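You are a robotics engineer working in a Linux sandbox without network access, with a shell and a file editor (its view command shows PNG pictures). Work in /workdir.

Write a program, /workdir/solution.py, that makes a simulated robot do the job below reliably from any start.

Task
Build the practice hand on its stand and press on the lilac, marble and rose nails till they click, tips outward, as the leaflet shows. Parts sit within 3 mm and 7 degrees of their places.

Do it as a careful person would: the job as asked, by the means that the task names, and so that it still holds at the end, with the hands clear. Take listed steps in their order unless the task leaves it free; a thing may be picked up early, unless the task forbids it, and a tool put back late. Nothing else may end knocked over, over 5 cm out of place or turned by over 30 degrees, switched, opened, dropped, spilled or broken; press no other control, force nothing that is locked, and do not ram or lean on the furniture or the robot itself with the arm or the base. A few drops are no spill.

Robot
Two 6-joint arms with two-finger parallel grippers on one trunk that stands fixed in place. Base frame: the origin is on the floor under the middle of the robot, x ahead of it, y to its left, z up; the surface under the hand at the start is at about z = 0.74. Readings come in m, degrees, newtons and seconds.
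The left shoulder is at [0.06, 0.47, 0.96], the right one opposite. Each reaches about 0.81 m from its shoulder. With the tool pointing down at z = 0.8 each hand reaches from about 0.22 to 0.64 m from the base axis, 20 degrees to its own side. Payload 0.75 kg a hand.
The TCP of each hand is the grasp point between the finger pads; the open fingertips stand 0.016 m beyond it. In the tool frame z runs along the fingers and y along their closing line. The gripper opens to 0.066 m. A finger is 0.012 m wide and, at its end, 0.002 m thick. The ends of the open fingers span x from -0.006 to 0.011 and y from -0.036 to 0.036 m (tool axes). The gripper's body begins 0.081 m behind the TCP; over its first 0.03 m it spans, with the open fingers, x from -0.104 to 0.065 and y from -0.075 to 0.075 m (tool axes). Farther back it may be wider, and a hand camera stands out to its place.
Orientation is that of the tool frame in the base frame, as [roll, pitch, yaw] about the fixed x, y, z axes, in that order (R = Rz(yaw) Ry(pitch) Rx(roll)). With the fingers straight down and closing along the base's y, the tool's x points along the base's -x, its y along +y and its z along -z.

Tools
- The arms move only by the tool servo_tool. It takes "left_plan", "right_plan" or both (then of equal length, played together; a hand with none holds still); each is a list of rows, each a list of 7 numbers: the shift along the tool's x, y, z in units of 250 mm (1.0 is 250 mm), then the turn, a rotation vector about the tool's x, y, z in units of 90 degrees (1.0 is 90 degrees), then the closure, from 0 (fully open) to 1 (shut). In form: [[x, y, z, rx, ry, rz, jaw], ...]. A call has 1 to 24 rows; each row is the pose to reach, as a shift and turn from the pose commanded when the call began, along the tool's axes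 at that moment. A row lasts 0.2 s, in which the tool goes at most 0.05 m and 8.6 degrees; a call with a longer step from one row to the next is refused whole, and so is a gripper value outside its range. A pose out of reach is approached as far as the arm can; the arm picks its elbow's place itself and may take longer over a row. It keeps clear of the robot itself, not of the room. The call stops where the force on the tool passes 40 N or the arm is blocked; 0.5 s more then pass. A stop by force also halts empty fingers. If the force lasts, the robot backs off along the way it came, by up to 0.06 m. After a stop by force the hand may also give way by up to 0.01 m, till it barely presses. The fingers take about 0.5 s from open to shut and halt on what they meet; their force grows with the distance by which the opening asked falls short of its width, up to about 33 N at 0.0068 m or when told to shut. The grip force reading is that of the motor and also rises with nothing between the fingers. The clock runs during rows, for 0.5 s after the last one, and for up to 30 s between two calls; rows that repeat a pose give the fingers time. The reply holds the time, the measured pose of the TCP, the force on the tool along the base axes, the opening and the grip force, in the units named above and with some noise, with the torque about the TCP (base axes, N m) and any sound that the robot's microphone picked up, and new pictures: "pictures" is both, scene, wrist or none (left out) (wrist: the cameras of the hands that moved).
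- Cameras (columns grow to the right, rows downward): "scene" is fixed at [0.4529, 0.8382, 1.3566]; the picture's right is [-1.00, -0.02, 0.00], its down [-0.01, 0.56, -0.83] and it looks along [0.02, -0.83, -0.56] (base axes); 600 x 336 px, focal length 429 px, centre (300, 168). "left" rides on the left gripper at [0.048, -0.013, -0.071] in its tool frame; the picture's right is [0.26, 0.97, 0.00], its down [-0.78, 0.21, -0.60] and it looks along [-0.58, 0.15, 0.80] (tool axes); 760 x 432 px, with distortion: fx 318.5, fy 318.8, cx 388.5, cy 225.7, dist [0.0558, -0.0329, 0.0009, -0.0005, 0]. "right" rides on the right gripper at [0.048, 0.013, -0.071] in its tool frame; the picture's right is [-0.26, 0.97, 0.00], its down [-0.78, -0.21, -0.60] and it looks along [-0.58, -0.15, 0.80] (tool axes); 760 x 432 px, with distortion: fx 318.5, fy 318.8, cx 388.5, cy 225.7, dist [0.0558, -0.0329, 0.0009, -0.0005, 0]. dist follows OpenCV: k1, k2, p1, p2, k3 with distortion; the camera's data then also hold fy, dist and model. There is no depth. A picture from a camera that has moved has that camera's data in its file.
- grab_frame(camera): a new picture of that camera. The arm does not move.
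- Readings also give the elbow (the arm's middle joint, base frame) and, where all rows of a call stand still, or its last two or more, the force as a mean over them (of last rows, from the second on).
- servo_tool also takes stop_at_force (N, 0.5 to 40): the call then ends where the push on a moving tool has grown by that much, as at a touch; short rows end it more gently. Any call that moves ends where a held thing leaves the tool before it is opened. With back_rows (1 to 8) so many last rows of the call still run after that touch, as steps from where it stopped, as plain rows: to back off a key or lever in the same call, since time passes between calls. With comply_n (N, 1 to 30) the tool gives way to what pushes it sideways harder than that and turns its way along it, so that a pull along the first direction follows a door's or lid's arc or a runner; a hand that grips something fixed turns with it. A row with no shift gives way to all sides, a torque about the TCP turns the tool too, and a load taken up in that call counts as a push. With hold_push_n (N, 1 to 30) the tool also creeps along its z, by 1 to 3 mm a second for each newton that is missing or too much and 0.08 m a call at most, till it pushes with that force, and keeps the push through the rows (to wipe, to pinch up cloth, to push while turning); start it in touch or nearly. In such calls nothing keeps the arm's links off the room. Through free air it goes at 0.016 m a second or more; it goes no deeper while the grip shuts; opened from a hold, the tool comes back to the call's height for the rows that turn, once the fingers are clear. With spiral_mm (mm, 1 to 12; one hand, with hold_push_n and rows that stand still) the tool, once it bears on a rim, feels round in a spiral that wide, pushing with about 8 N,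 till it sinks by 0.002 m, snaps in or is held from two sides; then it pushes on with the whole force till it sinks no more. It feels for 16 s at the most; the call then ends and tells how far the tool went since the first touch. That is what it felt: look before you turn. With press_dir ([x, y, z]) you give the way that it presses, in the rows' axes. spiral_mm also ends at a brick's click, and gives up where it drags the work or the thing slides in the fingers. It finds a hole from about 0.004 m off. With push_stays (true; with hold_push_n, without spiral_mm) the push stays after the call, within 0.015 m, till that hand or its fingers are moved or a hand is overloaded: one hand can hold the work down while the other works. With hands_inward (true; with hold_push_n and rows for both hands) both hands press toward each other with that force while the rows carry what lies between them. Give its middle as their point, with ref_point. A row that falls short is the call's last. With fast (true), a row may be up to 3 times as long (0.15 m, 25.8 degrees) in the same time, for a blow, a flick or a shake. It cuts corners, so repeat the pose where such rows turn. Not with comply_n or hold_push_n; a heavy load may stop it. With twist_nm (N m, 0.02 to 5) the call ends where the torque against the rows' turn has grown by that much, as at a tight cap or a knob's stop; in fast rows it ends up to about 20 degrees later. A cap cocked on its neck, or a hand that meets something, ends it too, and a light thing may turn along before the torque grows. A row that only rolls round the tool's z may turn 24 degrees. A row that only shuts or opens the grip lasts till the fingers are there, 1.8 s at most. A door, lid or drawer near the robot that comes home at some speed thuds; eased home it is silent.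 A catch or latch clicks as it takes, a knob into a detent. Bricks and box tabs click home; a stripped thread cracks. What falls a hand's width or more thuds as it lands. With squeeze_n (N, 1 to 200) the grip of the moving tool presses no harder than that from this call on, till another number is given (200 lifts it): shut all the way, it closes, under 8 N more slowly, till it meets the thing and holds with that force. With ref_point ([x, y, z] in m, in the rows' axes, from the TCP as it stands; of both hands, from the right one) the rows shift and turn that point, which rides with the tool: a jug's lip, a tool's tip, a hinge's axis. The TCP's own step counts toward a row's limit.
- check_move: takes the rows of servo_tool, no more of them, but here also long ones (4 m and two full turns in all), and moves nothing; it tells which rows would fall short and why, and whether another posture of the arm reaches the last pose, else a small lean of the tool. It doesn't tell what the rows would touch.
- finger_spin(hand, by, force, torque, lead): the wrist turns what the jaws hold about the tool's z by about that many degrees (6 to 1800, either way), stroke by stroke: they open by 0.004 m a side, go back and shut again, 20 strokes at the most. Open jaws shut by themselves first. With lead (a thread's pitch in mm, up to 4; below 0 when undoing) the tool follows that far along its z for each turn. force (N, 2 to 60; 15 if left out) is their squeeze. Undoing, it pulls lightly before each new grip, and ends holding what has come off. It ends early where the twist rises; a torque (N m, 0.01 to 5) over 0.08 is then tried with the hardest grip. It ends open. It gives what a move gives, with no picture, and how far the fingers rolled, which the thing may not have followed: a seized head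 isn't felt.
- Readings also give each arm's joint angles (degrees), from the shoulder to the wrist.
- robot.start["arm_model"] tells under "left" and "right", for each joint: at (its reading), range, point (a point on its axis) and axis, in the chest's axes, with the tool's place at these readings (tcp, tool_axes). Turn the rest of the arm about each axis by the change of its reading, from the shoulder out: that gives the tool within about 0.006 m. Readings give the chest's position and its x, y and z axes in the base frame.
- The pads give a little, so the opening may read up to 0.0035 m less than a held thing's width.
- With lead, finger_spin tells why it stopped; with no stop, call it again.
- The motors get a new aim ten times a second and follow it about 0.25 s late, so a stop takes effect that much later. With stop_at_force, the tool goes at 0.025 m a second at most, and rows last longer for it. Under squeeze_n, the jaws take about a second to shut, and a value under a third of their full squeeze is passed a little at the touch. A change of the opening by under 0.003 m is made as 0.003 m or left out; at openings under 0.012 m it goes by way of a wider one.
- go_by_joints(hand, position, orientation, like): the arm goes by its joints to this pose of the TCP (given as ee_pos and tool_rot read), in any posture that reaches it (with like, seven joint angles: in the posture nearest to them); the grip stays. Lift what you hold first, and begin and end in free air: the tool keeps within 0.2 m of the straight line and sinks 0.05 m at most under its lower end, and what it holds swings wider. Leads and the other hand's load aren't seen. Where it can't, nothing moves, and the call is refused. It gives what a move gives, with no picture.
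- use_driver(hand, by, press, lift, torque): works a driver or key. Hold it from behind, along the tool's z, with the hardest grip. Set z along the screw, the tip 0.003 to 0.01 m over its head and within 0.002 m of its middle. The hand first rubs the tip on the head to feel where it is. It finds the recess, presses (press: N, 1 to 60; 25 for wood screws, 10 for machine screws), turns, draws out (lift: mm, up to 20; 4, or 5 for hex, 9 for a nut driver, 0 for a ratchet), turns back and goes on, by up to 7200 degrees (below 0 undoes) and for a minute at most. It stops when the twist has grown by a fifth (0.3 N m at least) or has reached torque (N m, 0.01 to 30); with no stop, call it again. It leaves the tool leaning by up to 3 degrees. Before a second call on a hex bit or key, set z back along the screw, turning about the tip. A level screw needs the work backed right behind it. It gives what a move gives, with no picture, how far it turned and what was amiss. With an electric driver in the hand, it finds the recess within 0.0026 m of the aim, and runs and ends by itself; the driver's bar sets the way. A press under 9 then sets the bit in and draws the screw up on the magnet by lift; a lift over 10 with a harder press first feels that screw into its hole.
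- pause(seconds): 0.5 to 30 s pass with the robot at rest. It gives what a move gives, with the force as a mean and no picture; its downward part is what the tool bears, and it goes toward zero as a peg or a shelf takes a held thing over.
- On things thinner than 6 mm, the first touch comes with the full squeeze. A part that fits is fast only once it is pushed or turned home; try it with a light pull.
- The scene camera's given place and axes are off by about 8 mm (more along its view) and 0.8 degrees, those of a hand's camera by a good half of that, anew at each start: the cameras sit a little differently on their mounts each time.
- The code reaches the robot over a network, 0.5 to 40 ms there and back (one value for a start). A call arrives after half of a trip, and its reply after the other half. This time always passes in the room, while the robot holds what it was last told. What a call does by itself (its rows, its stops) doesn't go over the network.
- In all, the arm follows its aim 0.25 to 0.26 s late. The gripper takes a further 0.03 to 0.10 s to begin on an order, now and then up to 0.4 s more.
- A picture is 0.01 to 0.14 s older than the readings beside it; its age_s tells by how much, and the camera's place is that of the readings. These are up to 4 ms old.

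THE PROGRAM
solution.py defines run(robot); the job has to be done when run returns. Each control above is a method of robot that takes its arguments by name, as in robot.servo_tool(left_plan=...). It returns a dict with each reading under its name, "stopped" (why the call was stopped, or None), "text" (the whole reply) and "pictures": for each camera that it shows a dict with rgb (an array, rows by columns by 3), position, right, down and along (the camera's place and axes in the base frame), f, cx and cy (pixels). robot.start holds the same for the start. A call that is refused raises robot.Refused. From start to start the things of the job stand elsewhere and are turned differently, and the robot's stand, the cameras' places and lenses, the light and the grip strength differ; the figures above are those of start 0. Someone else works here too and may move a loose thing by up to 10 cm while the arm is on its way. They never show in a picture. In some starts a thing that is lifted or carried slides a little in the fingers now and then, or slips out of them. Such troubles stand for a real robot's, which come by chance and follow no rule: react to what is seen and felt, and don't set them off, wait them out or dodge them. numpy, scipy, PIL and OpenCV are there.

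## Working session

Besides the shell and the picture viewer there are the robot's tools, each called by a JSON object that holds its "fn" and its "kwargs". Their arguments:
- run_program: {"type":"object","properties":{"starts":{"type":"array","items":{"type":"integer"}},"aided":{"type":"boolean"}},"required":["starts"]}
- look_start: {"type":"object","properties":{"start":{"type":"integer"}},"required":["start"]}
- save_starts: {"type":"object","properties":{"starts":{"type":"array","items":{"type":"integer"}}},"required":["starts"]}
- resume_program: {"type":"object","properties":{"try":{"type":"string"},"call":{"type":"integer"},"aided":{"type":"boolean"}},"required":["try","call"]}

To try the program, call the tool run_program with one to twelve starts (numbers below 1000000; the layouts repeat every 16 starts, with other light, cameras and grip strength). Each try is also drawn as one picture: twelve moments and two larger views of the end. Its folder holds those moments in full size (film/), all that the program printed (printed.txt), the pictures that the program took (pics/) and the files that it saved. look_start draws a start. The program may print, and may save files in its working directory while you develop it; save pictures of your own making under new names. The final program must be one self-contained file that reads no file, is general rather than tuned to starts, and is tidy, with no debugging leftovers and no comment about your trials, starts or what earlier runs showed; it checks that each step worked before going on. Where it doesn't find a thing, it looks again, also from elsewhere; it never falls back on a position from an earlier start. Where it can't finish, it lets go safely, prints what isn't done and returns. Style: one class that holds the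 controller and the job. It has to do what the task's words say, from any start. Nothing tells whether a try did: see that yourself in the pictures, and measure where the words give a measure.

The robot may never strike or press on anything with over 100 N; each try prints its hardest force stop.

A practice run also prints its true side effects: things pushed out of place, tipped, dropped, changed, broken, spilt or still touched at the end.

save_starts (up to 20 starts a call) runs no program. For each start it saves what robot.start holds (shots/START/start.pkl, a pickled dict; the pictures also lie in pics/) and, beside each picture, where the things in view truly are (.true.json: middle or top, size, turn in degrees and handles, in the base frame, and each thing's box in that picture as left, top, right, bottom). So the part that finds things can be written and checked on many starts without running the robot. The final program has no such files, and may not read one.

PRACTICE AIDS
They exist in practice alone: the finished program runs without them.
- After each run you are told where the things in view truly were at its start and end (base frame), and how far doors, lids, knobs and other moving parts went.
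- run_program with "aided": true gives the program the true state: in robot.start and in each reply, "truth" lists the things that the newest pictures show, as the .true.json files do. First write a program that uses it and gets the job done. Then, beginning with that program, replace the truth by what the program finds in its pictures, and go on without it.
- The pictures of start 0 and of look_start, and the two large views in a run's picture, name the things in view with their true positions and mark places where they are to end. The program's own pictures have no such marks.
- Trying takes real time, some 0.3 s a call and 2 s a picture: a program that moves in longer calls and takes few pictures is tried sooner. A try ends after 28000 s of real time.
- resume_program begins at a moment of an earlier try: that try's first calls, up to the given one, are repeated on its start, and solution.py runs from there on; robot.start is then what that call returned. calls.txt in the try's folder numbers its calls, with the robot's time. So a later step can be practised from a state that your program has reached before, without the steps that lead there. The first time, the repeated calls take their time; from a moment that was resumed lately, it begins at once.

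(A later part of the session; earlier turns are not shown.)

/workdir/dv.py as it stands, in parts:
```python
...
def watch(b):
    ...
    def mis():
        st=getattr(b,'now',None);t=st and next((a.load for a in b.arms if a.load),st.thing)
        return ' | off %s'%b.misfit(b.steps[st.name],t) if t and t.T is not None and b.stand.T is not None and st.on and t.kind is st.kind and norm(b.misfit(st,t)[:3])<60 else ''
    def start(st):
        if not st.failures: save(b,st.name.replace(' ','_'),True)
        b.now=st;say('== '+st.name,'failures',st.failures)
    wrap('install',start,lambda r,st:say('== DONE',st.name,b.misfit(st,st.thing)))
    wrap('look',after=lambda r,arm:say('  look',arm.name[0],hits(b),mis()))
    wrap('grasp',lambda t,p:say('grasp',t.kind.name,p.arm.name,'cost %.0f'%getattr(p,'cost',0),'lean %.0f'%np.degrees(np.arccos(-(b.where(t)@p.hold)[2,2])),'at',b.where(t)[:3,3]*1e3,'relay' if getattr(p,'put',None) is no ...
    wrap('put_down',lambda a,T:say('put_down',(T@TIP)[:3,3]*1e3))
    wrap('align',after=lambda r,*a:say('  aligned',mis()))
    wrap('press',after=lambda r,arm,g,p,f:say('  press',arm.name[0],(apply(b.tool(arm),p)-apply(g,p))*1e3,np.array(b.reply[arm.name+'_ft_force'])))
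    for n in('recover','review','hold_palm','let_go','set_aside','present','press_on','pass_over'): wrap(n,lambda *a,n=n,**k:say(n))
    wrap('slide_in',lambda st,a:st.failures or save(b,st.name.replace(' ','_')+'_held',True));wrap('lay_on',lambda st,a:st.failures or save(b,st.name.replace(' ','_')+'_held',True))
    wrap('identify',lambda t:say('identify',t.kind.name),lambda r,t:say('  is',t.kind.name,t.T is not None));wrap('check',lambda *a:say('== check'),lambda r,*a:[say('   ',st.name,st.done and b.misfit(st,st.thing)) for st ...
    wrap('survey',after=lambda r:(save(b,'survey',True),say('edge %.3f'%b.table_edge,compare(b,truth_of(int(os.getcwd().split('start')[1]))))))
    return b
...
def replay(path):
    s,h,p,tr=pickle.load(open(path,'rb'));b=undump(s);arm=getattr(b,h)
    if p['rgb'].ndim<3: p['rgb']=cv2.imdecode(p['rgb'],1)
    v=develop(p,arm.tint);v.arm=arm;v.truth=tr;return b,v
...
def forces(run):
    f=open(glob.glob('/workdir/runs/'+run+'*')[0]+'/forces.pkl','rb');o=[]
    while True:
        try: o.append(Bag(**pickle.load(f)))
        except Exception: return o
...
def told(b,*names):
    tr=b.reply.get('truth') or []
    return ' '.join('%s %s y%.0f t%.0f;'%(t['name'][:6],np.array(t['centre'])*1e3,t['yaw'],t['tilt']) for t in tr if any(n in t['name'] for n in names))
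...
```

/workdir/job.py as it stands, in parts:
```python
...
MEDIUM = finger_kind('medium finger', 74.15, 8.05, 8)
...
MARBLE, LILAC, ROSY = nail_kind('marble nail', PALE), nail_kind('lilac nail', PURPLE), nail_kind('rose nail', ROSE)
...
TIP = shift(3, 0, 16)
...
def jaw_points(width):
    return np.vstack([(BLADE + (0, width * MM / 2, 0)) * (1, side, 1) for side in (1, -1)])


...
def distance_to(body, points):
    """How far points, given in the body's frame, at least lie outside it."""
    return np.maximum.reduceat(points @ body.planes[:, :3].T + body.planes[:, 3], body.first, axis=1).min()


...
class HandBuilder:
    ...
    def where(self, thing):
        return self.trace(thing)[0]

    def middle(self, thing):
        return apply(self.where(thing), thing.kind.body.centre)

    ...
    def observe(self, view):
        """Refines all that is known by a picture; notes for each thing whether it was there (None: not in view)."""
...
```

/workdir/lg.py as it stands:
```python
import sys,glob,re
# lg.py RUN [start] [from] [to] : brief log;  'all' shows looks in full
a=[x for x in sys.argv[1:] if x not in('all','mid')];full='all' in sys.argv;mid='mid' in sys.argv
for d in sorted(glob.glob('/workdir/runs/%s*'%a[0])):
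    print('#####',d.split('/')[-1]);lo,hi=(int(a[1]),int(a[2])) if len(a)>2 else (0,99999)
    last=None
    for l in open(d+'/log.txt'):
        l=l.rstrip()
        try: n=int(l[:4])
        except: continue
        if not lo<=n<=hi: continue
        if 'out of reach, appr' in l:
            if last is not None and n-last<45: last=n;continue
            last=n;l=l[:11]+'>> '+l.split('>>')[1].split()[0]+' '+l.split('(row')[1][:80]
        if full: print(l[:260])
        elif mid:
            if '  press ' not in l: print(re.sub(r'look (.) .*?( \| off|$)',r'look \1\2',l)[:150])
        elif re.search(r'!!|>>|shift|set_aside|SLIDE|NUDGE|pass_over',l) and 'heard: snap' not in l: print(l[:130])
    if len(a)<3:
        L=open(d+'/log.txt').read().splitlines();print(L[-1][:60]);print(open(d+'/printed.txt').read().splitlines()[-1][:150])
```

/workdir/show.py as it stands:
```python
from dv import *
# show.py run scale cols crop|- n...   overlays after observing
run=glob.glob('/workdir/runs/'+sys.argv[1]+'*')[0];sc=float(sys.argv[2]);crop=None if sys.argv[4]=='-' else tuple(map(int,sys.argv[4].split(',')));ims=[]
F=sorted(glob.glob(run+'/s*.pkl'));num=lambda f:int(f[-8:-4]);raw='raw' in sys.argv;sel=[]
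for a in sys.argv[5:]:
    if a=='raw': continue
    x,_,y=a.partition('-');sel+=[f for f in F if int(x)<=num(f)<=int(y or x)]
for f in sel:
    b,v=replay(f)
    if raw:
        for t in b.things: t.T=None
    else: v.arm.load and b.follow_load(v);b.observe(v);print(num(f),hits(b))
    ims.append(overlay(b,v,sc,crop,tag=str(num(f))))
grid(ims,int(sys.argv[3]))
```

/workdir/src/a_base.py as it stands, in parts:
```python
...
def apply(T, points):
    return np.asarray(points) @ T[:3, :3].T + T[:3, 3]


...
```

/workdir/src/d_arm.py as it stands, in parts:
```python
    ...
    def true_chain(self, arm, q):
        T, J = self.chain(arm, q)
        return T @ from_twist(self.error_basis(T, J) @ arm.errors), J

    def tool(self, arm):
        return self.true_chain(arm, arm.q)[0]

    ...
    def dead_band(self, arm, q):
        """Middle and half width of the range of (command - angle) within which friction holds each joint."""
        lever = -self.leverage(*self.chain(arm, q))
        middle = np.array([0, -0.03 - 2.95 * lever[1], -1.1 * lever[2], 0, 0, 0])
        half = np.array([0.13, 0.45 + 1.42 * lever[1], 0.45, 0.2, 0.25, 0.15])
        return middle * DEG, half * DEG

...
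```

```bash
cd /workdir && python3 - <<'P'
from dv import *
b,v=replay('runs/073_start96/s0168.pkl');fin=[t for t in b.things if t.kind is MEDIUM and t.parent is None][0]
nails=[t for t in b.things if t.kind.group=='nail'];b2,_=replay('runs/073_start96/s0192.pkl')
print([ (t.kind.name,b.middle(t)*1e3) for t in b.things if t.T is not None and t.kind.group=='finger'])
for f in forces('073_start96'):
    if 168<=f.n<=191:
        arm=getattr(b,f.arm);qs=[f.q0]+list(f.aims)
        print(f.n,f.arm[0],f.who[-3:],(f.tool@TIP)[:3,3]*1e3,'w%.1f'%f.w,np.array(f.f))
        if f.who[-2]=='travel' and f.n<184:
            hold=inv(f.tool)
            for q in qs[::2]: print('      ',(b.true_chain(arm,q)[0]@TIP)[:3,3]*1e3)
P
```

```text
[('long finger', array([381.9,  48.1, 775. ])), ('medium finger', array([ 404.3, -283.3,  748.3])), ('medium finger', array([396.2,  21.5, 775.1])), ('short finger', array([ 446.1, -208.9,  754.2])), ('thumb', array([ 446.5, -128.9,  755.1]))]
168 r ['reach_for', 'look', 'snap'] [ 406.1 -282.8  766.6] w66.0 [-2.2 -0.6 -0.8]
169 r ['grasp', 'reach_for', 'set_jaws'] [ 407.1 -282.9  766.3] w31.0 [ 2.1  1.6 -0.5]
170 r ['reach_for', 'settle', 'drive'] [ 406.7 -282.6  760.7] w31.0 [ 1.1  1.2 -0.6]
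171 r ['reach_for', 'move', 'drive'] [ 406.5 -283.6  746.2] w31.0 [ 1.7  0.5 -0.6]
172 r ['reach_for', 'settle', 'drive'] [ 408.1 -282.5  746. ] w30.7 [-0.5 -0.2  6.7]
173 r ['reach_for', 'settle', 'drive'] [ 408.1 -282.4  746. ] w30.7 [-2.8 -2.   6.6]
174 r ['reach_for', 'settle', 'drive'] [ 408.8 -282.3  745.9] w31.0 [-0.9 -1.1 11.5]
175 r ['reach_for', 'settle', 'relax'] [ 408.8 -282.2  745.9] w30.7 [-3.5 -2.3  6.8]
176 r ['reach_for', 'settle', 'drive'] [ 408.2 -282.4  746. ] w31.2 [-3.  -2.   2.5]
177 r ['reach_for', 'settle', 'drive'] [ 407.8 -282.6  746. ] w31.2 [-0.3  0.7  2.2]
178 r ['fetch', 'grasp', 'set_jaws'] [ 407.7 -283.2  746.1] w15.6 [ 0.6 -0.5  2.1]
179 r ['fetch', 'grasp', 'set_jaws'] [ 407.4 -283.4  746. ] w15.6 [ 0.4 -1.9  1.2]
180 r ['put_down', 'travel', 'drive'] [ 357.1 -173.8  781. ] w15.6 [-4.6 -5.6  1.5]
       [ 407.4 -283.1  746.3]
       [ 416.8 -277.   783.9]
       [ 408.3 -273.8  789.9]
       [ 403.6 -262.9  790. ]
       [ 398.8 -251.9  790. ]
       [ 393.9 -240.9  790. ]
       [ 388.2 -228.1  790.1]
       [ 381.5 -213.3  790.2]
       [ 374.7 -198.5  790.3]
       [ 367.9 -183.6  790.4]
       [ 361.  -168.5  790.6]
181 r ['put_down', 'travel', 'drive'] [292.3 -19.9 779.9] w15.6 [-5.  -8.7  2. ]
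       [ 357.1 -173.8  781.2]
       [ 354.1 -153.4  790.7]
       [ 347.3 -138.2  790.9]
       [ 340.4 -122.8  791. ]
       [ 333.6 -107.3  791.2]
       [326.9 -91.8 791.4]
       [320.3 -76.2 791.6]
       [313.7 -60.5 791.9]
       [307.3 -44.9 792.1]
       [301.1 -29.2 792.4]
       [294.9 -13.5 792.6]
182 r ['put_down', 'travel', 'drive'] [289.3 -13.8 751. ] w15.6 [-0.8 -2.8 -0.4]
       [292.4 -19.9 780.1]
       [290.3  -8.9 758.6]
       [290.3  -8.9 758.6]
       [294.6  -4.5 771.3]
183 r ['put_down', 'move', 'drive'] [293.7  -7.5 746.6] w15.6 [2.7 7.1 2.7]
184 r ['put_down', 'settle', 'drive'] [292.8  -8.7 746.6] w15.6 [1.6 2.2 2.1]
185 r ['put_down', 'settle', 'drive'] [291.9 -10.3 746.6] w15.6 [-0.4  0.8  4. ]
186 r ['put_down', 'settle', 'drive'] [291.9 -10.3 746.6] w15.6 [ 0.7 -0.5  4.4]
187 r ['let_go', 'release', 'slacken'] [291.6 -10.3 746.5] w16.3 [-0.3  0.3  1.3]
188 r ['let_go', 'release', 'set_jaws'] [291.7 -11.5 745.8] w20.4 [1.5 1.6 1.3]
189 r ['rise', 'move', 'drive'] [289.6 -14.8 771.9] w20.4 [ 1.2  0.3 -2. ]
190 r ['put_down', 'let_go', 'set_jaws'] [288.6 -15.  772.1] w66.0 [ 1.2  2.3 -0.5]
191 r ['inspect', 'travel', 'drive'] [268.7 -18.4 837.6] w66.0 [ 3.4  5.1 -0.7]
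```

```bash
cd /workdir && python3 - <<'P'
from dv import *
b,v=replay('runs/073_start96/s0168.pkl');b.observe(v);fin=[t for t in b.things if t.kind is MEDIUM and t.parent is None][0]
F={f.n:f for f in forces('073_start96')};hold=inv(F[179].tool)@b.where(fin);arm=b.right
nail=[t for t in b.things if t.kind is LILAC and b.middle(t)[1]>-.2][0];N=b.where(nail)
for n in(180,181):
    f=F[n]
    for q in [f.q0]+list(f.aims):
        q=q-b.dead_band(arm,q)[0];T=b.true_chain(arm,q)[0];P=apply(T@hold,fin.kind.body.points);J=apply(T,jaw_points(15.6))
        d=distance_to(LILAC.body,apply(inv(N),P))*1e3
        if d<45: print(n,(T@TIP)[:3,3]*1e3,'low %.0f'%(P[:,2].min()*1e3),'d %.1f'%d,'jaw %.1f'%(distance_to(LILAC.body,apply(inv(N),J))*1e3),np.degrees(f.aims[-1]-f.aims[-2]) if 0 else '')
print(np.degrees(F[180].q0),np.degrees(F[180].q),np.degrees(F[180].aims[-1]),np.degrees(F[181].q))
P
grep -l "not where it was" runs/0{41,49,53,66,67,73}*/printed.txt | xargs grep -H "nail is not where" | cut -c1-120
```

```text
180 [ 373.6 -209.8  780.1] low 774 d 40.3 jaw 79.2 
180 [ 370.2 -202.4  780.1] low 774 d 32.7 jaw 72.7 
180 [ 366.8 -195.   780. ] low 774 d 26.6 jaw 65.2 
180 [ 363.4 -187.6  779.9] low 774 d 23.2 jaw 56.9 
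180 [ 360.  -180.2  779.9] low 774 d 20.6 jaw 48.6 
180 [ 356.6 -172.7  779.8] low 774 d 20.1 jaw 40.3 
181 [ 352.5 -178.1  770.7] low 764 d 11.1 jaw 39.6 
181 [ 353.2 -165.2  779.7] low 774 d 18.7 jaw 32.2 
181 [ 349.8 -157.7  779.6] low 774 d 18.2 jaw 25.2 
181 [ 346.4 -150.1  779.6] low 773 d 16.1 jaw 20.7 
181 [ 343.  -142.5  779.5] low 773 d 13.9 jaw 17.2 
181 [ 339.7 -134.9  779.4] low 773 d 12.2 jaw 16.6 
181 [ 336.3 -127.3  779.3] low 773 d 10.7 jaw 16.4 
181 [ 333.  -119.6  779.2] low 773 d 10.4 jaw 16.9 
181 [ 329.6 -111.9  779.1] low 773 d 11.1 jaw 16.5 
181 [ 326.3 -104.2  778.9] low 773 d 12.7 jaw 19.5 
181 [323.1 -96.5 778.8] low 773 d 18.5 jaw 22.8 
181 [319.8 -88.8 778.7] low 772 d 26.0 jaw 28.9 
181 [316.6 -81.  778.6] low 772 d 35.8 jaw 36.5 
181 [313.4 -73.2 778.4] low 772 d 44.5 jaw 44.2 
[  28.3   29.4  110.7    0.2   40.7 -157.8] [ 44.6  29.5 101.1   1.2  51.5 -54.1] [ 44.9  28.2 101.1   0.7  50.8 -53.4] [61.5 42.7 75.9  1.6 63.1 80.1]
runs/041_start53/printed.txt:ring nail: the marble nail is not where it was
runs/041_start53/printed.txt:ring nail: the marble nail is not where it was
runs/041_start59/printed.txt:ring nail: the marble nail is not where it was
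runs/041_start59/printed.txt:ring nail: the marble nail is not where it was
runs/041_start59/printed.txt:ring nail: the marble nail is not where it was
runs/041_start59/printed.txt:ring nail: the marble nail is not where it was
runs/041_start59/printed.txt:ring nail: the marble nail is not where it was
runs/041_start59/printed.txt:ring nail: the marble nail is not where it was
runs/041_start59/printed.txt:ring nail: the marble nail is not where it was
runs/041_start59/printed.txt:ring nail: the marble nail is not where it was
runs/041_start59/printed.txt:ring nail: the marble nail is not where it was
runs/041_start59/printed.txt:ring nail: the marble nail is not where it was
runs/053_start65/printed.txt:thumb nail: the rose nail is not where it was
runs/053_start67/printed.txt:ring nail: the marble nail is not where it was
runs/053_start67/printed.txt:ring nail: the marble nail is not where it was
runs/053_start67/printed.txt:ring nail: the marble nail is not where it was
runs/053_start67/printed.txt:ring nail: the marble nail is not where it was
runs/053_start67/printed.txt:ring nail: the marble nail is not where it was
runs/053_start67/printed.txt:ring nail: the marble nail is not where it was
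runs/053_start67/printed.txt:ring nail: the marble nail is not where it was
runs/053_start67/printed.txt:ring nail: the marble nail is not where it was
runs/053_start67/printed.txt:ring nail: the marble nail is not where it was
runs/053_start67/printed.txt:ring nail: the marble nail is not where it was
runs/053_start73/printed.txt:thumb nail: the rose nail is not where it was
runs/053_start73/printed.txt:thumb nail: the rose nail is not where it was
runs/053_start73/printed.txt:thumb nail: the rose nail is not where it was
runs/053_start73/printed.txt:thumb nail: the rose nail is not where it was
runs/066_start88/printed.txt:ring nail: the marble nail is not where it was
runs/067_start88/printed.txt:little nail: the lilac nail is not where it was
runs/073_start96/printed.txt:little nail: the lilac nail is not where it was
runs/073_start97/printed.txt:little nail: the lilac nail is not where it was
```

```bash
cd /workdir && python3 lg.py 073_start97 0 9999 all | grep -A22 -B6 'does not sit' | sed -E 's/look (.) .*(shor:[0-9.\/]+)/look \1 \2/' | grep -v 'press ' | cut -c1-150 | head -40; python3 lg.py 073_start2059 0 9999 all | grep -A8 -B8 'slipped' | sed -E 's/look (.) .*(medi:[0-9.\/]+)/look \1 \2/' | cut -c1-150
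```

```text
 686 1641s   aligned  | off [ 0.1 -1.5  3.6 -0.4  0.2 -0.2]
 687 1643s   look l shor:0.61/0.2 lila:0.74/0.4  | off [-0.1 -1.5  3.6 -0.3  0.3 -0.2]
 687 1643s let_go
 693 1650s   look l shor:0.71/0.5 lila:0.82/0.7  | off [-0.1 -5.3  1.3 -0.4  0.   2. ]
 693 1650s review
 695 1654s   look l shor:0.74/0.6 lila:0.84/0.7 thum:0.78/0.7  | off [-0.1 -5.3  1.3 -0.3  0.   1.7]
 695 1654s   !! in install the little nail does not sit in its place
 695 1654s recover
 695 1654s review
 697 1657s   look l shor:0.75/0.6 lila:0.82/0.7 thum:0.78/0.7  | off [-0.  -5.   1.3 -0.1 -0.   1.5]
 697 1657s == little nail failures 1
 697 1658s grasp lilac nail left cost 2 lean 24 at [403.2 111.4 777.5]
 699 1662s   look l shor:0.51/0.4 lila:0.67/0.4
 699 1662s   !! in grasp the lilac nail is not where it was
 699 1662s recover
 699 1662s review
 701 1668s   look l shor:0.70/0.6 thum:0.76/0.7
 701 1668s == little nail failures 2
 703 1673s   look l shor:0.53/0.8
 705 1677s   look l shor:0.58/0.8 thum:0.79/0.6 rose:0.88/1.0
 707 1684s   look l shor:0.54/0.8
 709 1689s   look l shor:0.61/0.8 thum:0.78/0.7 rose:0.88/0.5
 711 1696s   look l shor:0.61/0.8 thum:0.72/0.7
 713 1701s   look l shor:0.46/0.5
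 715 1706s   look l shor:0.54/0.8
 717 1710s   look l shor:0.39/0.1 thum:0.75/0.6
 719 1714s   look l stan:0.88/0.2 palm:0.87/0.3
 722 1721s   look r shor:0.60/0.3 rose:0.88/1.0
 724 1726s   look r stan:0.86/0.2 crad:0.74/0.2 palm:0.77/0.2 medi:0.85/0.3 thum:0.72/0.7 rose:0.88/1.0
 466 1171s   press l [-0.8  1.4  2.3] [-4.2  7.3  3.3]
 467 1173s   press l [-0.9  1.3  2.1] [-0.9  0.1 10.6]
 470 1175s   width 12.6 [-0.   1.4 -2.5  0.4 -0.  -0. ]
 470 1175s present
 472 1179s   look l medi:0.80/0.4 marb:0.84/0.6
 474 1184s   look l medi:0.83/0.3 marb:0.81/0.3  | off [-1.8 -4.5 19.  -0.3  0.4 -0.5]
 476 1187s   look l medi:0.83/0.3 marb:0.77/0.3  | off [-0.9 -1.4 11.8  0.3  0.3  0.2]
 478 1191s    >> stopped in row 5 (left hand): the held thing left the tool; the commanded pose is now the measured one
 478 1191s   !! in align the marble nail slipped out
 478 1191s recover
 479 1193s review
 482 1199s   look l medi:0.60/0.8 shor:0.86/0.7 thum:0.79/0.6
 482 1199s == ring nail failures 1
 484 1205s   look l medi:0.57/0.7 shor:0.84/0.7 thum:0.79/0.4 lila:0.88/0.5
 486 1213s   look l medi:0.67/0.7 shor:0.85/0.6 thum:0.76/0.6 lila:0.88/1.0 rose:0.88/1.0
 488 1219s   look l medi:0.59/0.7 shor:0.86/0.7 thum:0.67/0.4
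 490 1224s   look l medi:0.65/0.8 shor:0.84/0.7 thum:0.71/0.7
```

```bash
cd /workdir && python3 show.py 073_start97 1.6 3 250,110,530,380 683 687 693 695 699 705 | cut -c1-150; python3 - <<'P'
from dv import *
for n in (679,681,683,685,687,693,699):
    try: b,v=replay('/workdir/runs/073_start97/s%04d.pkl'%n)
    except Exception: continue
    b.reply={'truth':v.truth};print(n,told(b,'short','lilac'))
P
```

```text
683 stan:0.86/0.2 crad:0.56/0.3 palm:0.85/0.4 long:0.75/0.5 marb:0.85/0.6 medi:0.58/0.5 lila:0.83/1.0 medi:0.83/0.4 marb:0.86/0.7 shor:0.81/0.3 lila:0
687 stan:0.84/0.1 crad:0.64/0.3 palm:0.83/0.4 long:0.74/0.5 marb:0.85/0.7 medi:0.57/0.3 lila:0.84/0.7 medi:0.84/0.3 marb:0.86/0.8 shor:0.61/0.2 lila:0
693 stan:0.86/0.5 crad:0.65/0.4 palm:0.81/0.6 long:0.84/0.4 marb:0.84/0.5 medi:0.78/0.2 lila:0.83/0.9 medi:0.83/0.6 marb:0.86/0.6 shor:0.71/0.5 lila:0
695 stan:0.86/0.6 crad:0.68/0.5 palm:0.84/0.5 long:0.85/0.6 marb:0.88/0.9 medi:0.79/0.7 lila:0.84/0.6 medi:0.74/0.6 marb:0.85/0.8 shor:0.74/0.6 lila:0
699 stan:0.82/0.5 crad:0.73/0.5 palm:0.84/0.6 long:0.82/0.3 marb:0.86/0.5 medi:0.76/0.1 lila:0.87/0.5 medi:0.81/0.6 marb:0.88/0.7 shor:0.51/0.4 lila:0
705 stan:0.83/0.5 crad:0.62/0.5 palm:0.82/0.3 long:0.73/0.6 marb:0.88/0.9 medi:0.61/0.7 lila:0.78/1.0 medi:0.73/0.7 marb:0.87/0.8 shor:0.58/0.8 thum:0
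681 short  [434.  99. 775.] y-112 t0; lilac  [383.   7. 780.] y-72 t0; lilac  [328.  -8. 759.] y-178 t6;
683 short  [434.  99. 775.] y-112 t0; lilac  [383.   7. 780.] y-72 t0; lilac  [398. 114. 799.] y-112 t7;
685 short  [434.  99. 775.] y-112 t0; lilac  [383.   7. 780.] y-72 t0; lilac  [401. 110. 794.] y-112 t6;
687 short  [434.  99. 775.] y-112 t0; lilac  [383.   7. 780.] y-72 t0; lilac  [401. 112. 784.] y-112 t6;
693 short  [428. 102. 775.] y-112 t0; lilac  [383.   7. 780.] y-72 t0; lilac  [397. 114. 782.] y-113 t0;
699 short  [428. 102. 775.] y-112 t0; lilac  [383.   7. 780.] y-72 t0; lilac  [397. 114. 782.] y-113 t0;
```

View /workdir/v/a.png

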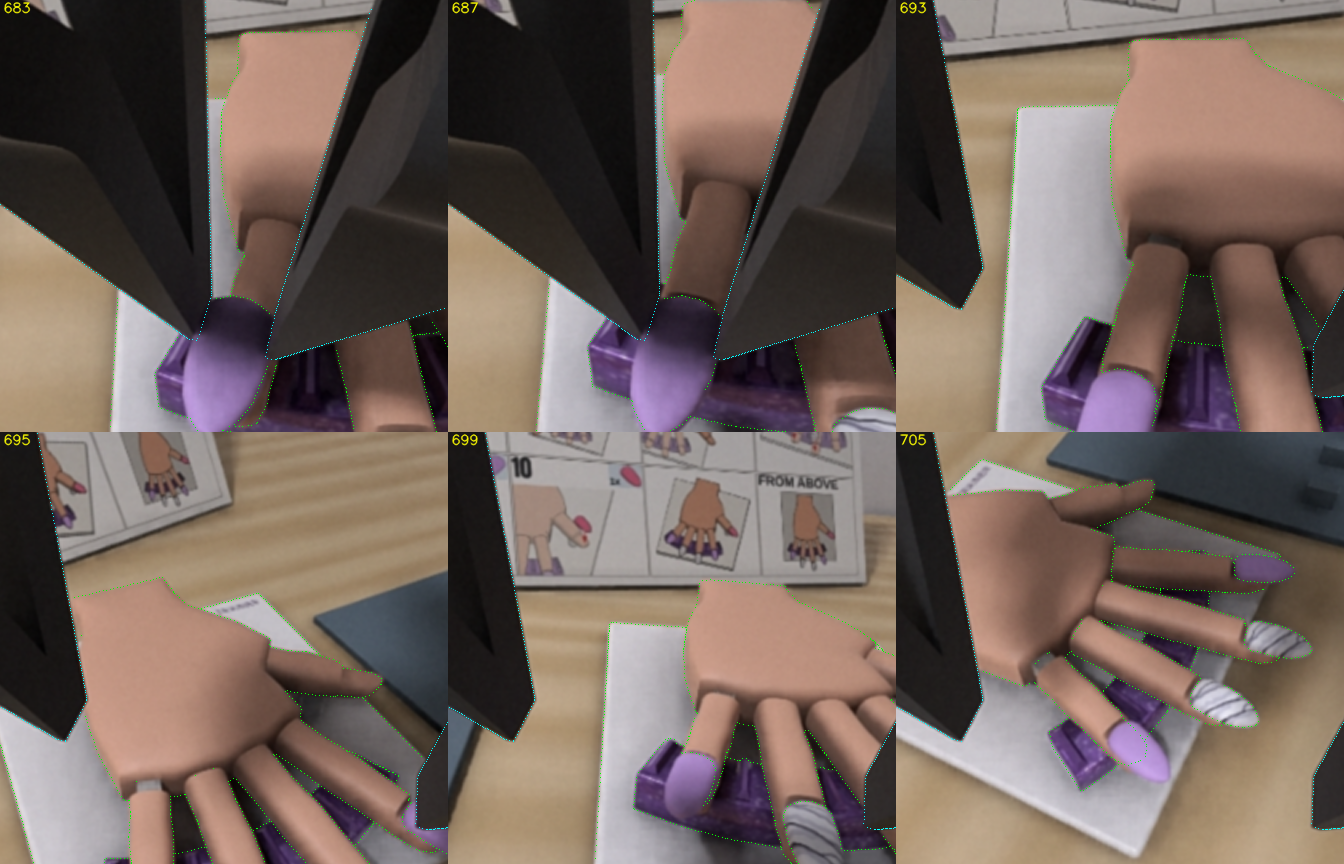

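```bash
cd /workdir && cat > an101.py <<'P'
from dv import *
run,n0,n1,name=sys.argv[1],int(sys.argv[2]),int(sys.argv[3]),sys.argv[4]
b,v=replay(glob.glob('/workdir/runs/'+run+'*')[0]+'/s%04d.pkl'%n0);b.observe(v);st=b.steps[name];F=b.where(st.on.thing);S=F@st.seat
for f in forces(run):
    if n0<=f.n<=n1:
        arm=getattr(b,f.arm);G=inv(S)@f.tool@TIP;J=apply(inv(F)@f.tool,jaw_points(f.w))
        print(f.n,f.arm[0],f.who[-2:],G[:3,3]*1e3,'lean %.0f'%np.degrees(np.arcsin(G[1,2])),'w%.1f'%f.w,'gap %.1f'%(distance_to(st.on.kind.body,J)*1e3),np.array(f.f))
        if len(sys.argv)>5 and f.who[-1]=='drive':
            for q in f.aims: print('        ',(inv(S)@b.true_chain(arm,q-b.dead_band(arm,q)[0])[0]@TIP)[:3,3]*1e3)
P
python3 an101.py 073_start97 685 693 'little nail' rows; for r in 073_start2026 073_start2051 073_start2058 073_start1000; do python3 an71.py $r | cut -c1-170; done
```

```text
685 l ['look', 'snap'] [ 2.1  7.6 15.8] lean 10 w12.9 gap 12.0 [ 5.1 -3.9  0. ]
686 l ['settle', 'drive'] [0.4 6.6 5.2] lean 9 w12.9 gap 3.1 [-0.6 -0.3 -1.1]
         [0.5 6.  7.7]
         [-1.8  4.9 -3.7]
         [-1.8  4.9 -3.7]
         [-1.8  4.9 -3.7]
         [0.3 6.9 6.3]
687 l ['look', 'snap'] [0.4 6.6 5.3] lean 9 w12.9 gap 3.1 [ 0.   0.  -1.5]
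688 l ['release', 'slacken'] [0.2 6.6 5.4] lean 9 w13.6 gap 3.3 [ 0.5 -1.9 -1.5]
689 l ['release', 'set_jaws'] [0.2 6.6 5.5] lean 9 w16.8 gap 4.5 [ 1.2 -1.8 -0.8]
690 l ['let_go', 'set_jaws'] [0.1 6.5 5.5] lean 9 w27.6 gap 8.0 [ 2.2 -2.6 -1.3]
691 l ['move', 'drive'] [-0.2  7.2 21.1] lean 10 w27.6 gap 19.4 [ 1.  -1.8 -2.3]
         [ 2.9 10.4 15. ]
         [ 3.3 11.1 25. ]
         [ 3.2 11.  32.5]
         [ 3.2 11.  32.5]
         [ 3.2 11.  32.5]
         [ 0.7  6.6 20.3]
692 l ['let_go', 'set_jaws'] [-0.2  7.  21. ] lean 10 w65.8 gap 32.1 [ 3.8 -3.  -1. ]
693 l ['look', 'snap'] [-0.2  6.8 21. ] lean 10 w65.8 gap 32.1 [ 3.5 -4.1  0.5]
26  367 middle r tip  9.2  1.0 w12.8 |est -0.1 -0.7  6.0   0 -1 |true  1.0 -0.5  5.9   0  0 |after  1.0 -0.5  1.9   0  0 |est  0.1 -0.2  1.6   1  0
26  475 ring n l tip  5.2  1.4 w12.6 |est  0.4 -0.5  5.0  -0 -1 |true  0.8 -0.6  4.9   1  1 |after  0.0 -0.6  1.9   2  0 |est -0.1 -0.2  1.5   0 -0
26  534 index  r tip  7.9  0.6 w13.0 |est -0.0 -0.5  5.6   0  0 |true  0.8 -1.1  5.9   1  2 |after -0.2 -0.7  1.9   1  0 |est -0.4 -0.4  1.5   0 -0
26  633 little l tip  5.2  2.1 w12.6 |est -0.4 -1.7  5.3  -0 -0 |true  0.6 -2.4  6.9   0  1 |after  0.6 -2.4  1.9   0  0 |est -0.4 -2.1  1.5   4  0
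26  663 little l tip  9.1  2.0 w12.8 |est  0.2 -1.8  4.7   0 -0 |true  0.3 -1.4  4.9   1  1 |after  1.2 -1.1  1.9  -2  0 |est  0.4 -0.9  1.6  -2  0
26  721 thumb  r tip  8.1  0.7 w13.0 |est  0.3 -1.1  4.5  -0  0 |true  0.2 -1.1  3.9  -1  1 |after -0.4 -0.3  1.9  -1  0 |est  0.1 -0.6  1.6   0  0
51  407 middle r tip  8.8  1.5 w12.9 |est  0.3 -1.5  5.3  -0 -0 |true  0.7 -0.9  4.9   1  2 |after -0.3 -0.8  1.9   1  0 |est -0.1 -0.7  1.6   2  0
51  534 ring n l tip  7.0  0.3 w12.3 |est  0.3 -0.5  5.6  -0 -2 |true -0.3  2.4  3.9   0  4 |after -0.3  2.4  1.9  -1  7 |est -0.1  0.8  1.7   0  1
51  632 index  r tip  7.7  1.6 w12.7 |est  0.1 -0.8  4.0  -0  0 |true  0.8 -0.9  2.9   0  3 |after  0.8 -0.9  1.9   1  0 |est  0.0  0.1  1.6   0 -0
51  735 little l tip  6.3  2.1 w12.7 |est  0.3 -1.5  3.4   0  0 |true  0.7 -3.0  4.9   0  4 |after  0.1 -1.8  1.9  -1  0 |est  0.7 -8.1  1.4   1  0
51  765 little l tip  9.0  0.9 w12.6 |est  0.2 -1.2  4.9   0 -0 |true  0.6  0.2  2.9   1 16 |after -0.2 -0.8  1.9   0  0 |est  0.9  1.3  1.7  -1 -0
51  830 thumb  r tip  8.4  1.1 w13.0 |est -0.4 -0.8  5.6  -0  1 |true -0.3 -1.8  4.9   0  2 |after -0.1 -0.5  1.9  -1  0 |est -0.1 -0.5  1.5   1 -0
58  404 middle r tip  8.9  1.2 w12.9 |est -0.1 -0.5  4.4  -1  0 |true  0.3 -0.6  3.9   0  1 |after  1.2 -1.7  1.9   1  0 |est  0.2 -0.5  1.6   0  0
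58  505 ring n l tip  5.4  2.2 w12.0 |est -0.1 -0.8  4.8  -0 -2 |true -0.6 -1.6  3.9   0  2 |after -0.3 -1.5  1.9  -1  0 |est  0.8 -1.5  1.5  -1 -0
58  571 index  r tip  7.4  1.2 w13.2 |est -0.4 -1.9  5.8   1 -1 |true -3.3 -2.2  5.9  -1  1 |after -63.5 -23.1 -38.1 149 174 |est -0.4 -1.9  1.5   1 -0
58  623 index  r tip  7.9  1.0 w12.9 |est -0.1 -1.6  5.0  -0  1 |true -0.1 -2.4  4.9   0  2 |after -0.3 -0.1  1.9   0  0 |est -0.2 -0.8  1.6   1 -0
58  817 little l tip  4.6  1.0 w12.6 |est -0.3 -1.5  4.6  -0  1 |true -0.9 -2.7  4.9   0  1 |after -0.3 -1.4  1.9   0  0 |est -0.4 -0.2  1.6   3  0
58  886 thumb  r tip  7.4  0.9 w12.9 |est  0.2 -0.8  5.7   0 -3 |true  0.7 -2.4  6.9   0  3 |after  0.6 -1.7  1.9   2  0 |est  0.1 -0.7  1.5   2  0
00  413 middle r tip  3.7  0.3 w12.9 |est  0.5 -1.6  5.8  -1 -1 |true -0.6 -5.2  1.9  -2 20 |after -0.4 -4.2  1.9   4  0 |est  0.1 -2.3  1.5   5 -0
00  444 middle l tip  8.4  2.0 w12.7 |est -0.2 -1.1  5.1   0  0 |true -0.8 -1.1  4.9  -1  2 |after  0.1 -1.1  1.9   0  0 |est -0.0 -1.3  1.5  -1 -0
00  514 ring n r tip  9.0  1.7 w12.9 |est  0.2 -1.3  4.7  -1 -2 |true  0.2 -1.3  4.9   0  2 |after  0.5 -1.3  1.9   0  0 |est  0.4 -0.6  1.7  -0  0
00  625 index  r tip  7.5  0.4 w13.0 |est  0.3 -0.7  4.4   0  1 |true  0.1 -0.9  3.9   0  2 |after -1.2 -1.4  1.9   0  0 |est -0.2 -0.7  1.5   0  0
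00  740 little l tip  5.4  1.5 w12.2 |est -0.4 -0.8  4.1  -0 -0 |true -0.6 -1.1  2.9  -1  5 |after -0.3 -2.1  1.9  -2  0 |est -0.2 -0.8  1.5   0  0
00  809 thumb  r tip  7.8  0.3 w13.0 |est  0.1 -2.0  5.3  -0  1 |true -0.3 -2.7  5.9  -1  2 |after  0.7 -0.7  1.9  -2  0 |est  0.5 -1.3  1.6  -0 -0
```

```bash
cd /workdir && python3 lg.py 073_start99 0 9999 all | grep -B26 -m1 'did not go in' | sed -E 's/look (.) .*(palm:[0-9.\/]+).*(shor:[0-9.\/]+)/look \1 \2 \3/' | cut -c1-130; python3 lg.py 073_start99 0 9999 mid | grep -E "short finger|!!|set_aside|DONE little f|shift" | cut -c1-130
```

```text
 286  846s   look r palm:0.79/0.5 shor:0.73/1.1 thum:0.80/0.9 marb:0.79/1.0 marb:0.78/0.4 lila:0.88/1.0 lila:0.87/0.7 rose:0.88/1.
 286  847s   is short finger True
 286  856s grasp short finger left cost 0 lean 2 at [329.1 -29.4 748.5]
 291  873s   look l palm:0.79/0.1 shor:0.75/1.1 thum:0.80/1.1 marb:0.49/0.5 lila:0.84/1.0 rose:0.87/0.7
 293  879s   look l crad:0.67/0.2 long:0.63/0.7 medi:0.79/0.2 shor:0.84/1.0 thum:0.75/0.8 lila:0.79/0.8 rose:0.88/0.5
 303  886s   width 13.799999999999999 [0.1 0.2 0.4 0.2 0.  0. ]
 303  886s present
 305  893s   look l palm:0.52/0.1 shor:0.82/0.7
 307  902s   look l palm:0.63/0.4 shor:0.66/0.6  | off [ -9.  -26.6  18.6   0.2  -0.   -3.6]
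 309  914s   look l palm:0.43/0.3 shor:0.77/0.6  | off [  1.  -20.6   3.4   0.4  -0.    0.5]
 315  934s   aligned  | off [ -0.  -19.6   0.2   0.7   0.4  -0.1]
 322  951s   aligned  | off [ -0.1 -18.6   0.    0.3   0.3  -0.2]
 325  962s   look l palm:0.55/0.3 shor:0.78/0.7  | off [  6.6 -18.5   3.    4.2   0.5   5.4]
 328  976s   look l palm:0.31/0.1 shor:0.70/0.5  | off [  3.9 -18.4  -0.1   0.2  -0.3  -0.9]
 332  991s   aligned  | off [  0.3 -19.2  -0.    0.1   0.7   1.4]
 337 1004s   aligned  | off [  1.6 -17.8  -0.9  -1.1  -0.1  -0.1]
 340 1013s   look l palm:0.43/0.2 shor:0.68/0.7  | off [ -1.6 -17.8  -1.3  -0.5   0.7  -2.4]
 343 1024s   look l palm:0.39/0.2 shor:0.70/0.7  | off [ -2.7 -17.9  -0.4   0.4   0.1  -0.1]
 348 1036s   aligned  | off [  0.  -19.2   0.5  -0.4  -1.1   0.3]
 353 1048s   aligned  | off [  0.7 -16.5   0.8  -0.8   0.4   0.1]
 355 1059s   look l palm:0.35/0.2 shor:0.67/0.6  | off [  0.7 -17.8  -0.7  -0.    0.3  -0.4]
 357 1071s   look l palm:0.50/0.2 shor:0.75/0.7  | off [  0.6 -18.1  -0.5   0.1  -0.6   0.2]
 366 1096s   aligned  | off [  0.9 -19.    0.5   0.   -0.   -0.5]
 372 1111s   aligned  | off [  1.  -17.7  -0.4  -0.    0.8   0.2]
 375 1122s   look l palm:0.40/0.2 shor:0.70/0.7  | off [  1.1 -18.   -0.5  -0.4   0.3  -0.1]
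 378 1134s   look l palm:0.42/0.2 shor:0.71/0.7  | off [  1.3 -18.1  -0.2   0.4   0.1  -0.4]
 379 1139s   !! in slide_in the little finger did not go in
  29  148s shift [0. 0. 0.]
  76  232s shift [0. 0. 0.]
 257  767s identify short finger
 260  777s   is short finger True
 260  787s grasp short finger right cost 9 lean 0 at [ 427.8 -208.1  754.1] relay
 284  841s identify short finger
 286  847s   is short finger True
 286  856s grasp short finger left cost 0 lean 2 at [329.1 -29.4 748.5]
 379 1139s   !! in slide_in the little finger did not go in
 455 1340s   !! in slide_in the little finger did not go in
 525 1525s   !! in slide_in the little finger did not go in
 526 1527s set_aside
 538 1550s identify short finger
 540 1556s   is short finger True
 540 1562s grasp short finger left cost 0 lean 9 at [467.5 155.  747.7]
 544 1576s   !! in grasp the short finger is not where it was
 547 1584s identify short finger
 549 1588s   is short finger True
 549 1591s grasp short finger left cost 3 lean 8 at [500.8 167.  747.6]
 584 1666s == DONE little finger [-0.1 -0.6 -0.  -0.1 -0.3 -0.2]
1079 2601s grasp short finger left cost 0 lean 8 at [489.1  81.6 773.7]
1098 2632s == DONE little finger [ 0.  -0.3 -0.  -0.1 -0.  -0.3]Exception ignored on flushing sys.stdout:
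BrokenPipeError: [Errno 32] Broken pipe
```

```bash
cd /workdir && ls && wc -l src/*.py && cat build.sh && cat ed.py && cat devrun.py
```

```text
__pycache__
an1.py
an10.py
an100.py
an101.py
an11.py
an12.py
an13.py
an14.py
an15.py
an16.py
an17.py
an18.py
an19.py
an2.py
an20.py
an21.py
an22.py
an23.py
an24.py
an25.py
an26.py
an27.py
an28.py
an29.py
an3.py
an30.py
an31.py
an32.py
an33.py
an34.py
an35.py
an36.py
an37.py
an38.py
an39.py
an4.py
an40.py
an41.py
an42.py
an43.py
an44.py
an45.py
an46.py
an47.py
an48.py
an49.py
an5.py
an50.py
an51.py
an52.py
an53.py
an6.py
an60.py
an61.py
an62.py
an63.py
an64.py
an65.py
an66.py
an67.py
an68.py
an69.py
an7.py
an70.py
an71.py
an72.py
an73.py
an74.py
an75.py
an76.py
an77.py
an78.py
an79.py
an8.py
an80.py
an81.py
an82.py
an83.py
an84.py
an85.py
an86.py
an86b.py
an87.py
an88.py
an9.py
an90.py
an91.py
an92.py
an93.py
an94.py
an95.py
an96.py
an97.py
an98.py
an99.py
bodyB.pkl
build.sh
bundle.py
cal.py
core.py
dev.py
devrun.py
dv.py
e1.py
e2.py
e3.py
e4.py
e5.py
e6.py
e70.py
e71.py
ed.py
fing.pkl
fit2.py
fitdev.py
fk.pkl
job.py
job_old.py
job_v1.py
lg.py
m_cams.pkl
m_jaw.pkl
nail.pkl
ortho.py
palm.pkl
pics
rel.txt
runs
shade.pkl
shade2.pkl
sheet.py
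shots
show.py
solution.py
solution_fallback.py
src
src_v1
src_v2
src_v3
src_v4
src_v5
src_v6
src_v7
src_v8
src_v9
start0
t71.py
up.py
v
xflip.py
xflip2.py
xflip3.py
xflip4.py
xflip5.py
xp.py
xrel.py
zoom.py
    75 src/a_base.py
   130 src/b1_shapes.py
   278 src/b2_pictures.py
    43 src/b3_kinds.py
    90 src/b4_grips.py
    41 src/b5_steps.py
    47 src/c_head.py
   254 src/d_arm.py
   298 src/e_see.py
   269 src/f_plan.py
   260 src/g_handle.py
   394 src/h_job.py
     2 src/z_run.py
  2181 total
#!/bin/bash
cd /workdir; python3 - <<'P'
import glob
parts=[open(f).read().rstrip('\n') for f in sorted(glob.glob('src/*.py'))]
out=parts[0]
for p in parts[1:]: out+=('\n\n' if p.startswith('    ') else '\n\n\n')+p
open('job.py','w').write(out+'\n')
P
import os;os.chdir('/workdir')
def sub(f,a,b):
    s=open('src/'+f).read();assert s.count(a)==1,(f,a,s.count(a));open('src/'+f,'w').write(s.replace(a,b))
def between(f,a,z,b):
    s=open('src/'+f).read();assert s.count(a)==1,(f,a,s.count(a));i=s.index(a);j=s.index(z,i+1) if z else len(s);open('src/'+f,'w').write(s[:i]+b+s[j:])
import sys; sys.path.insert(0,'/workdir')
from dv import *
def run(robot):
    watch(HandBuilder(Tap(robot))).run()
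```

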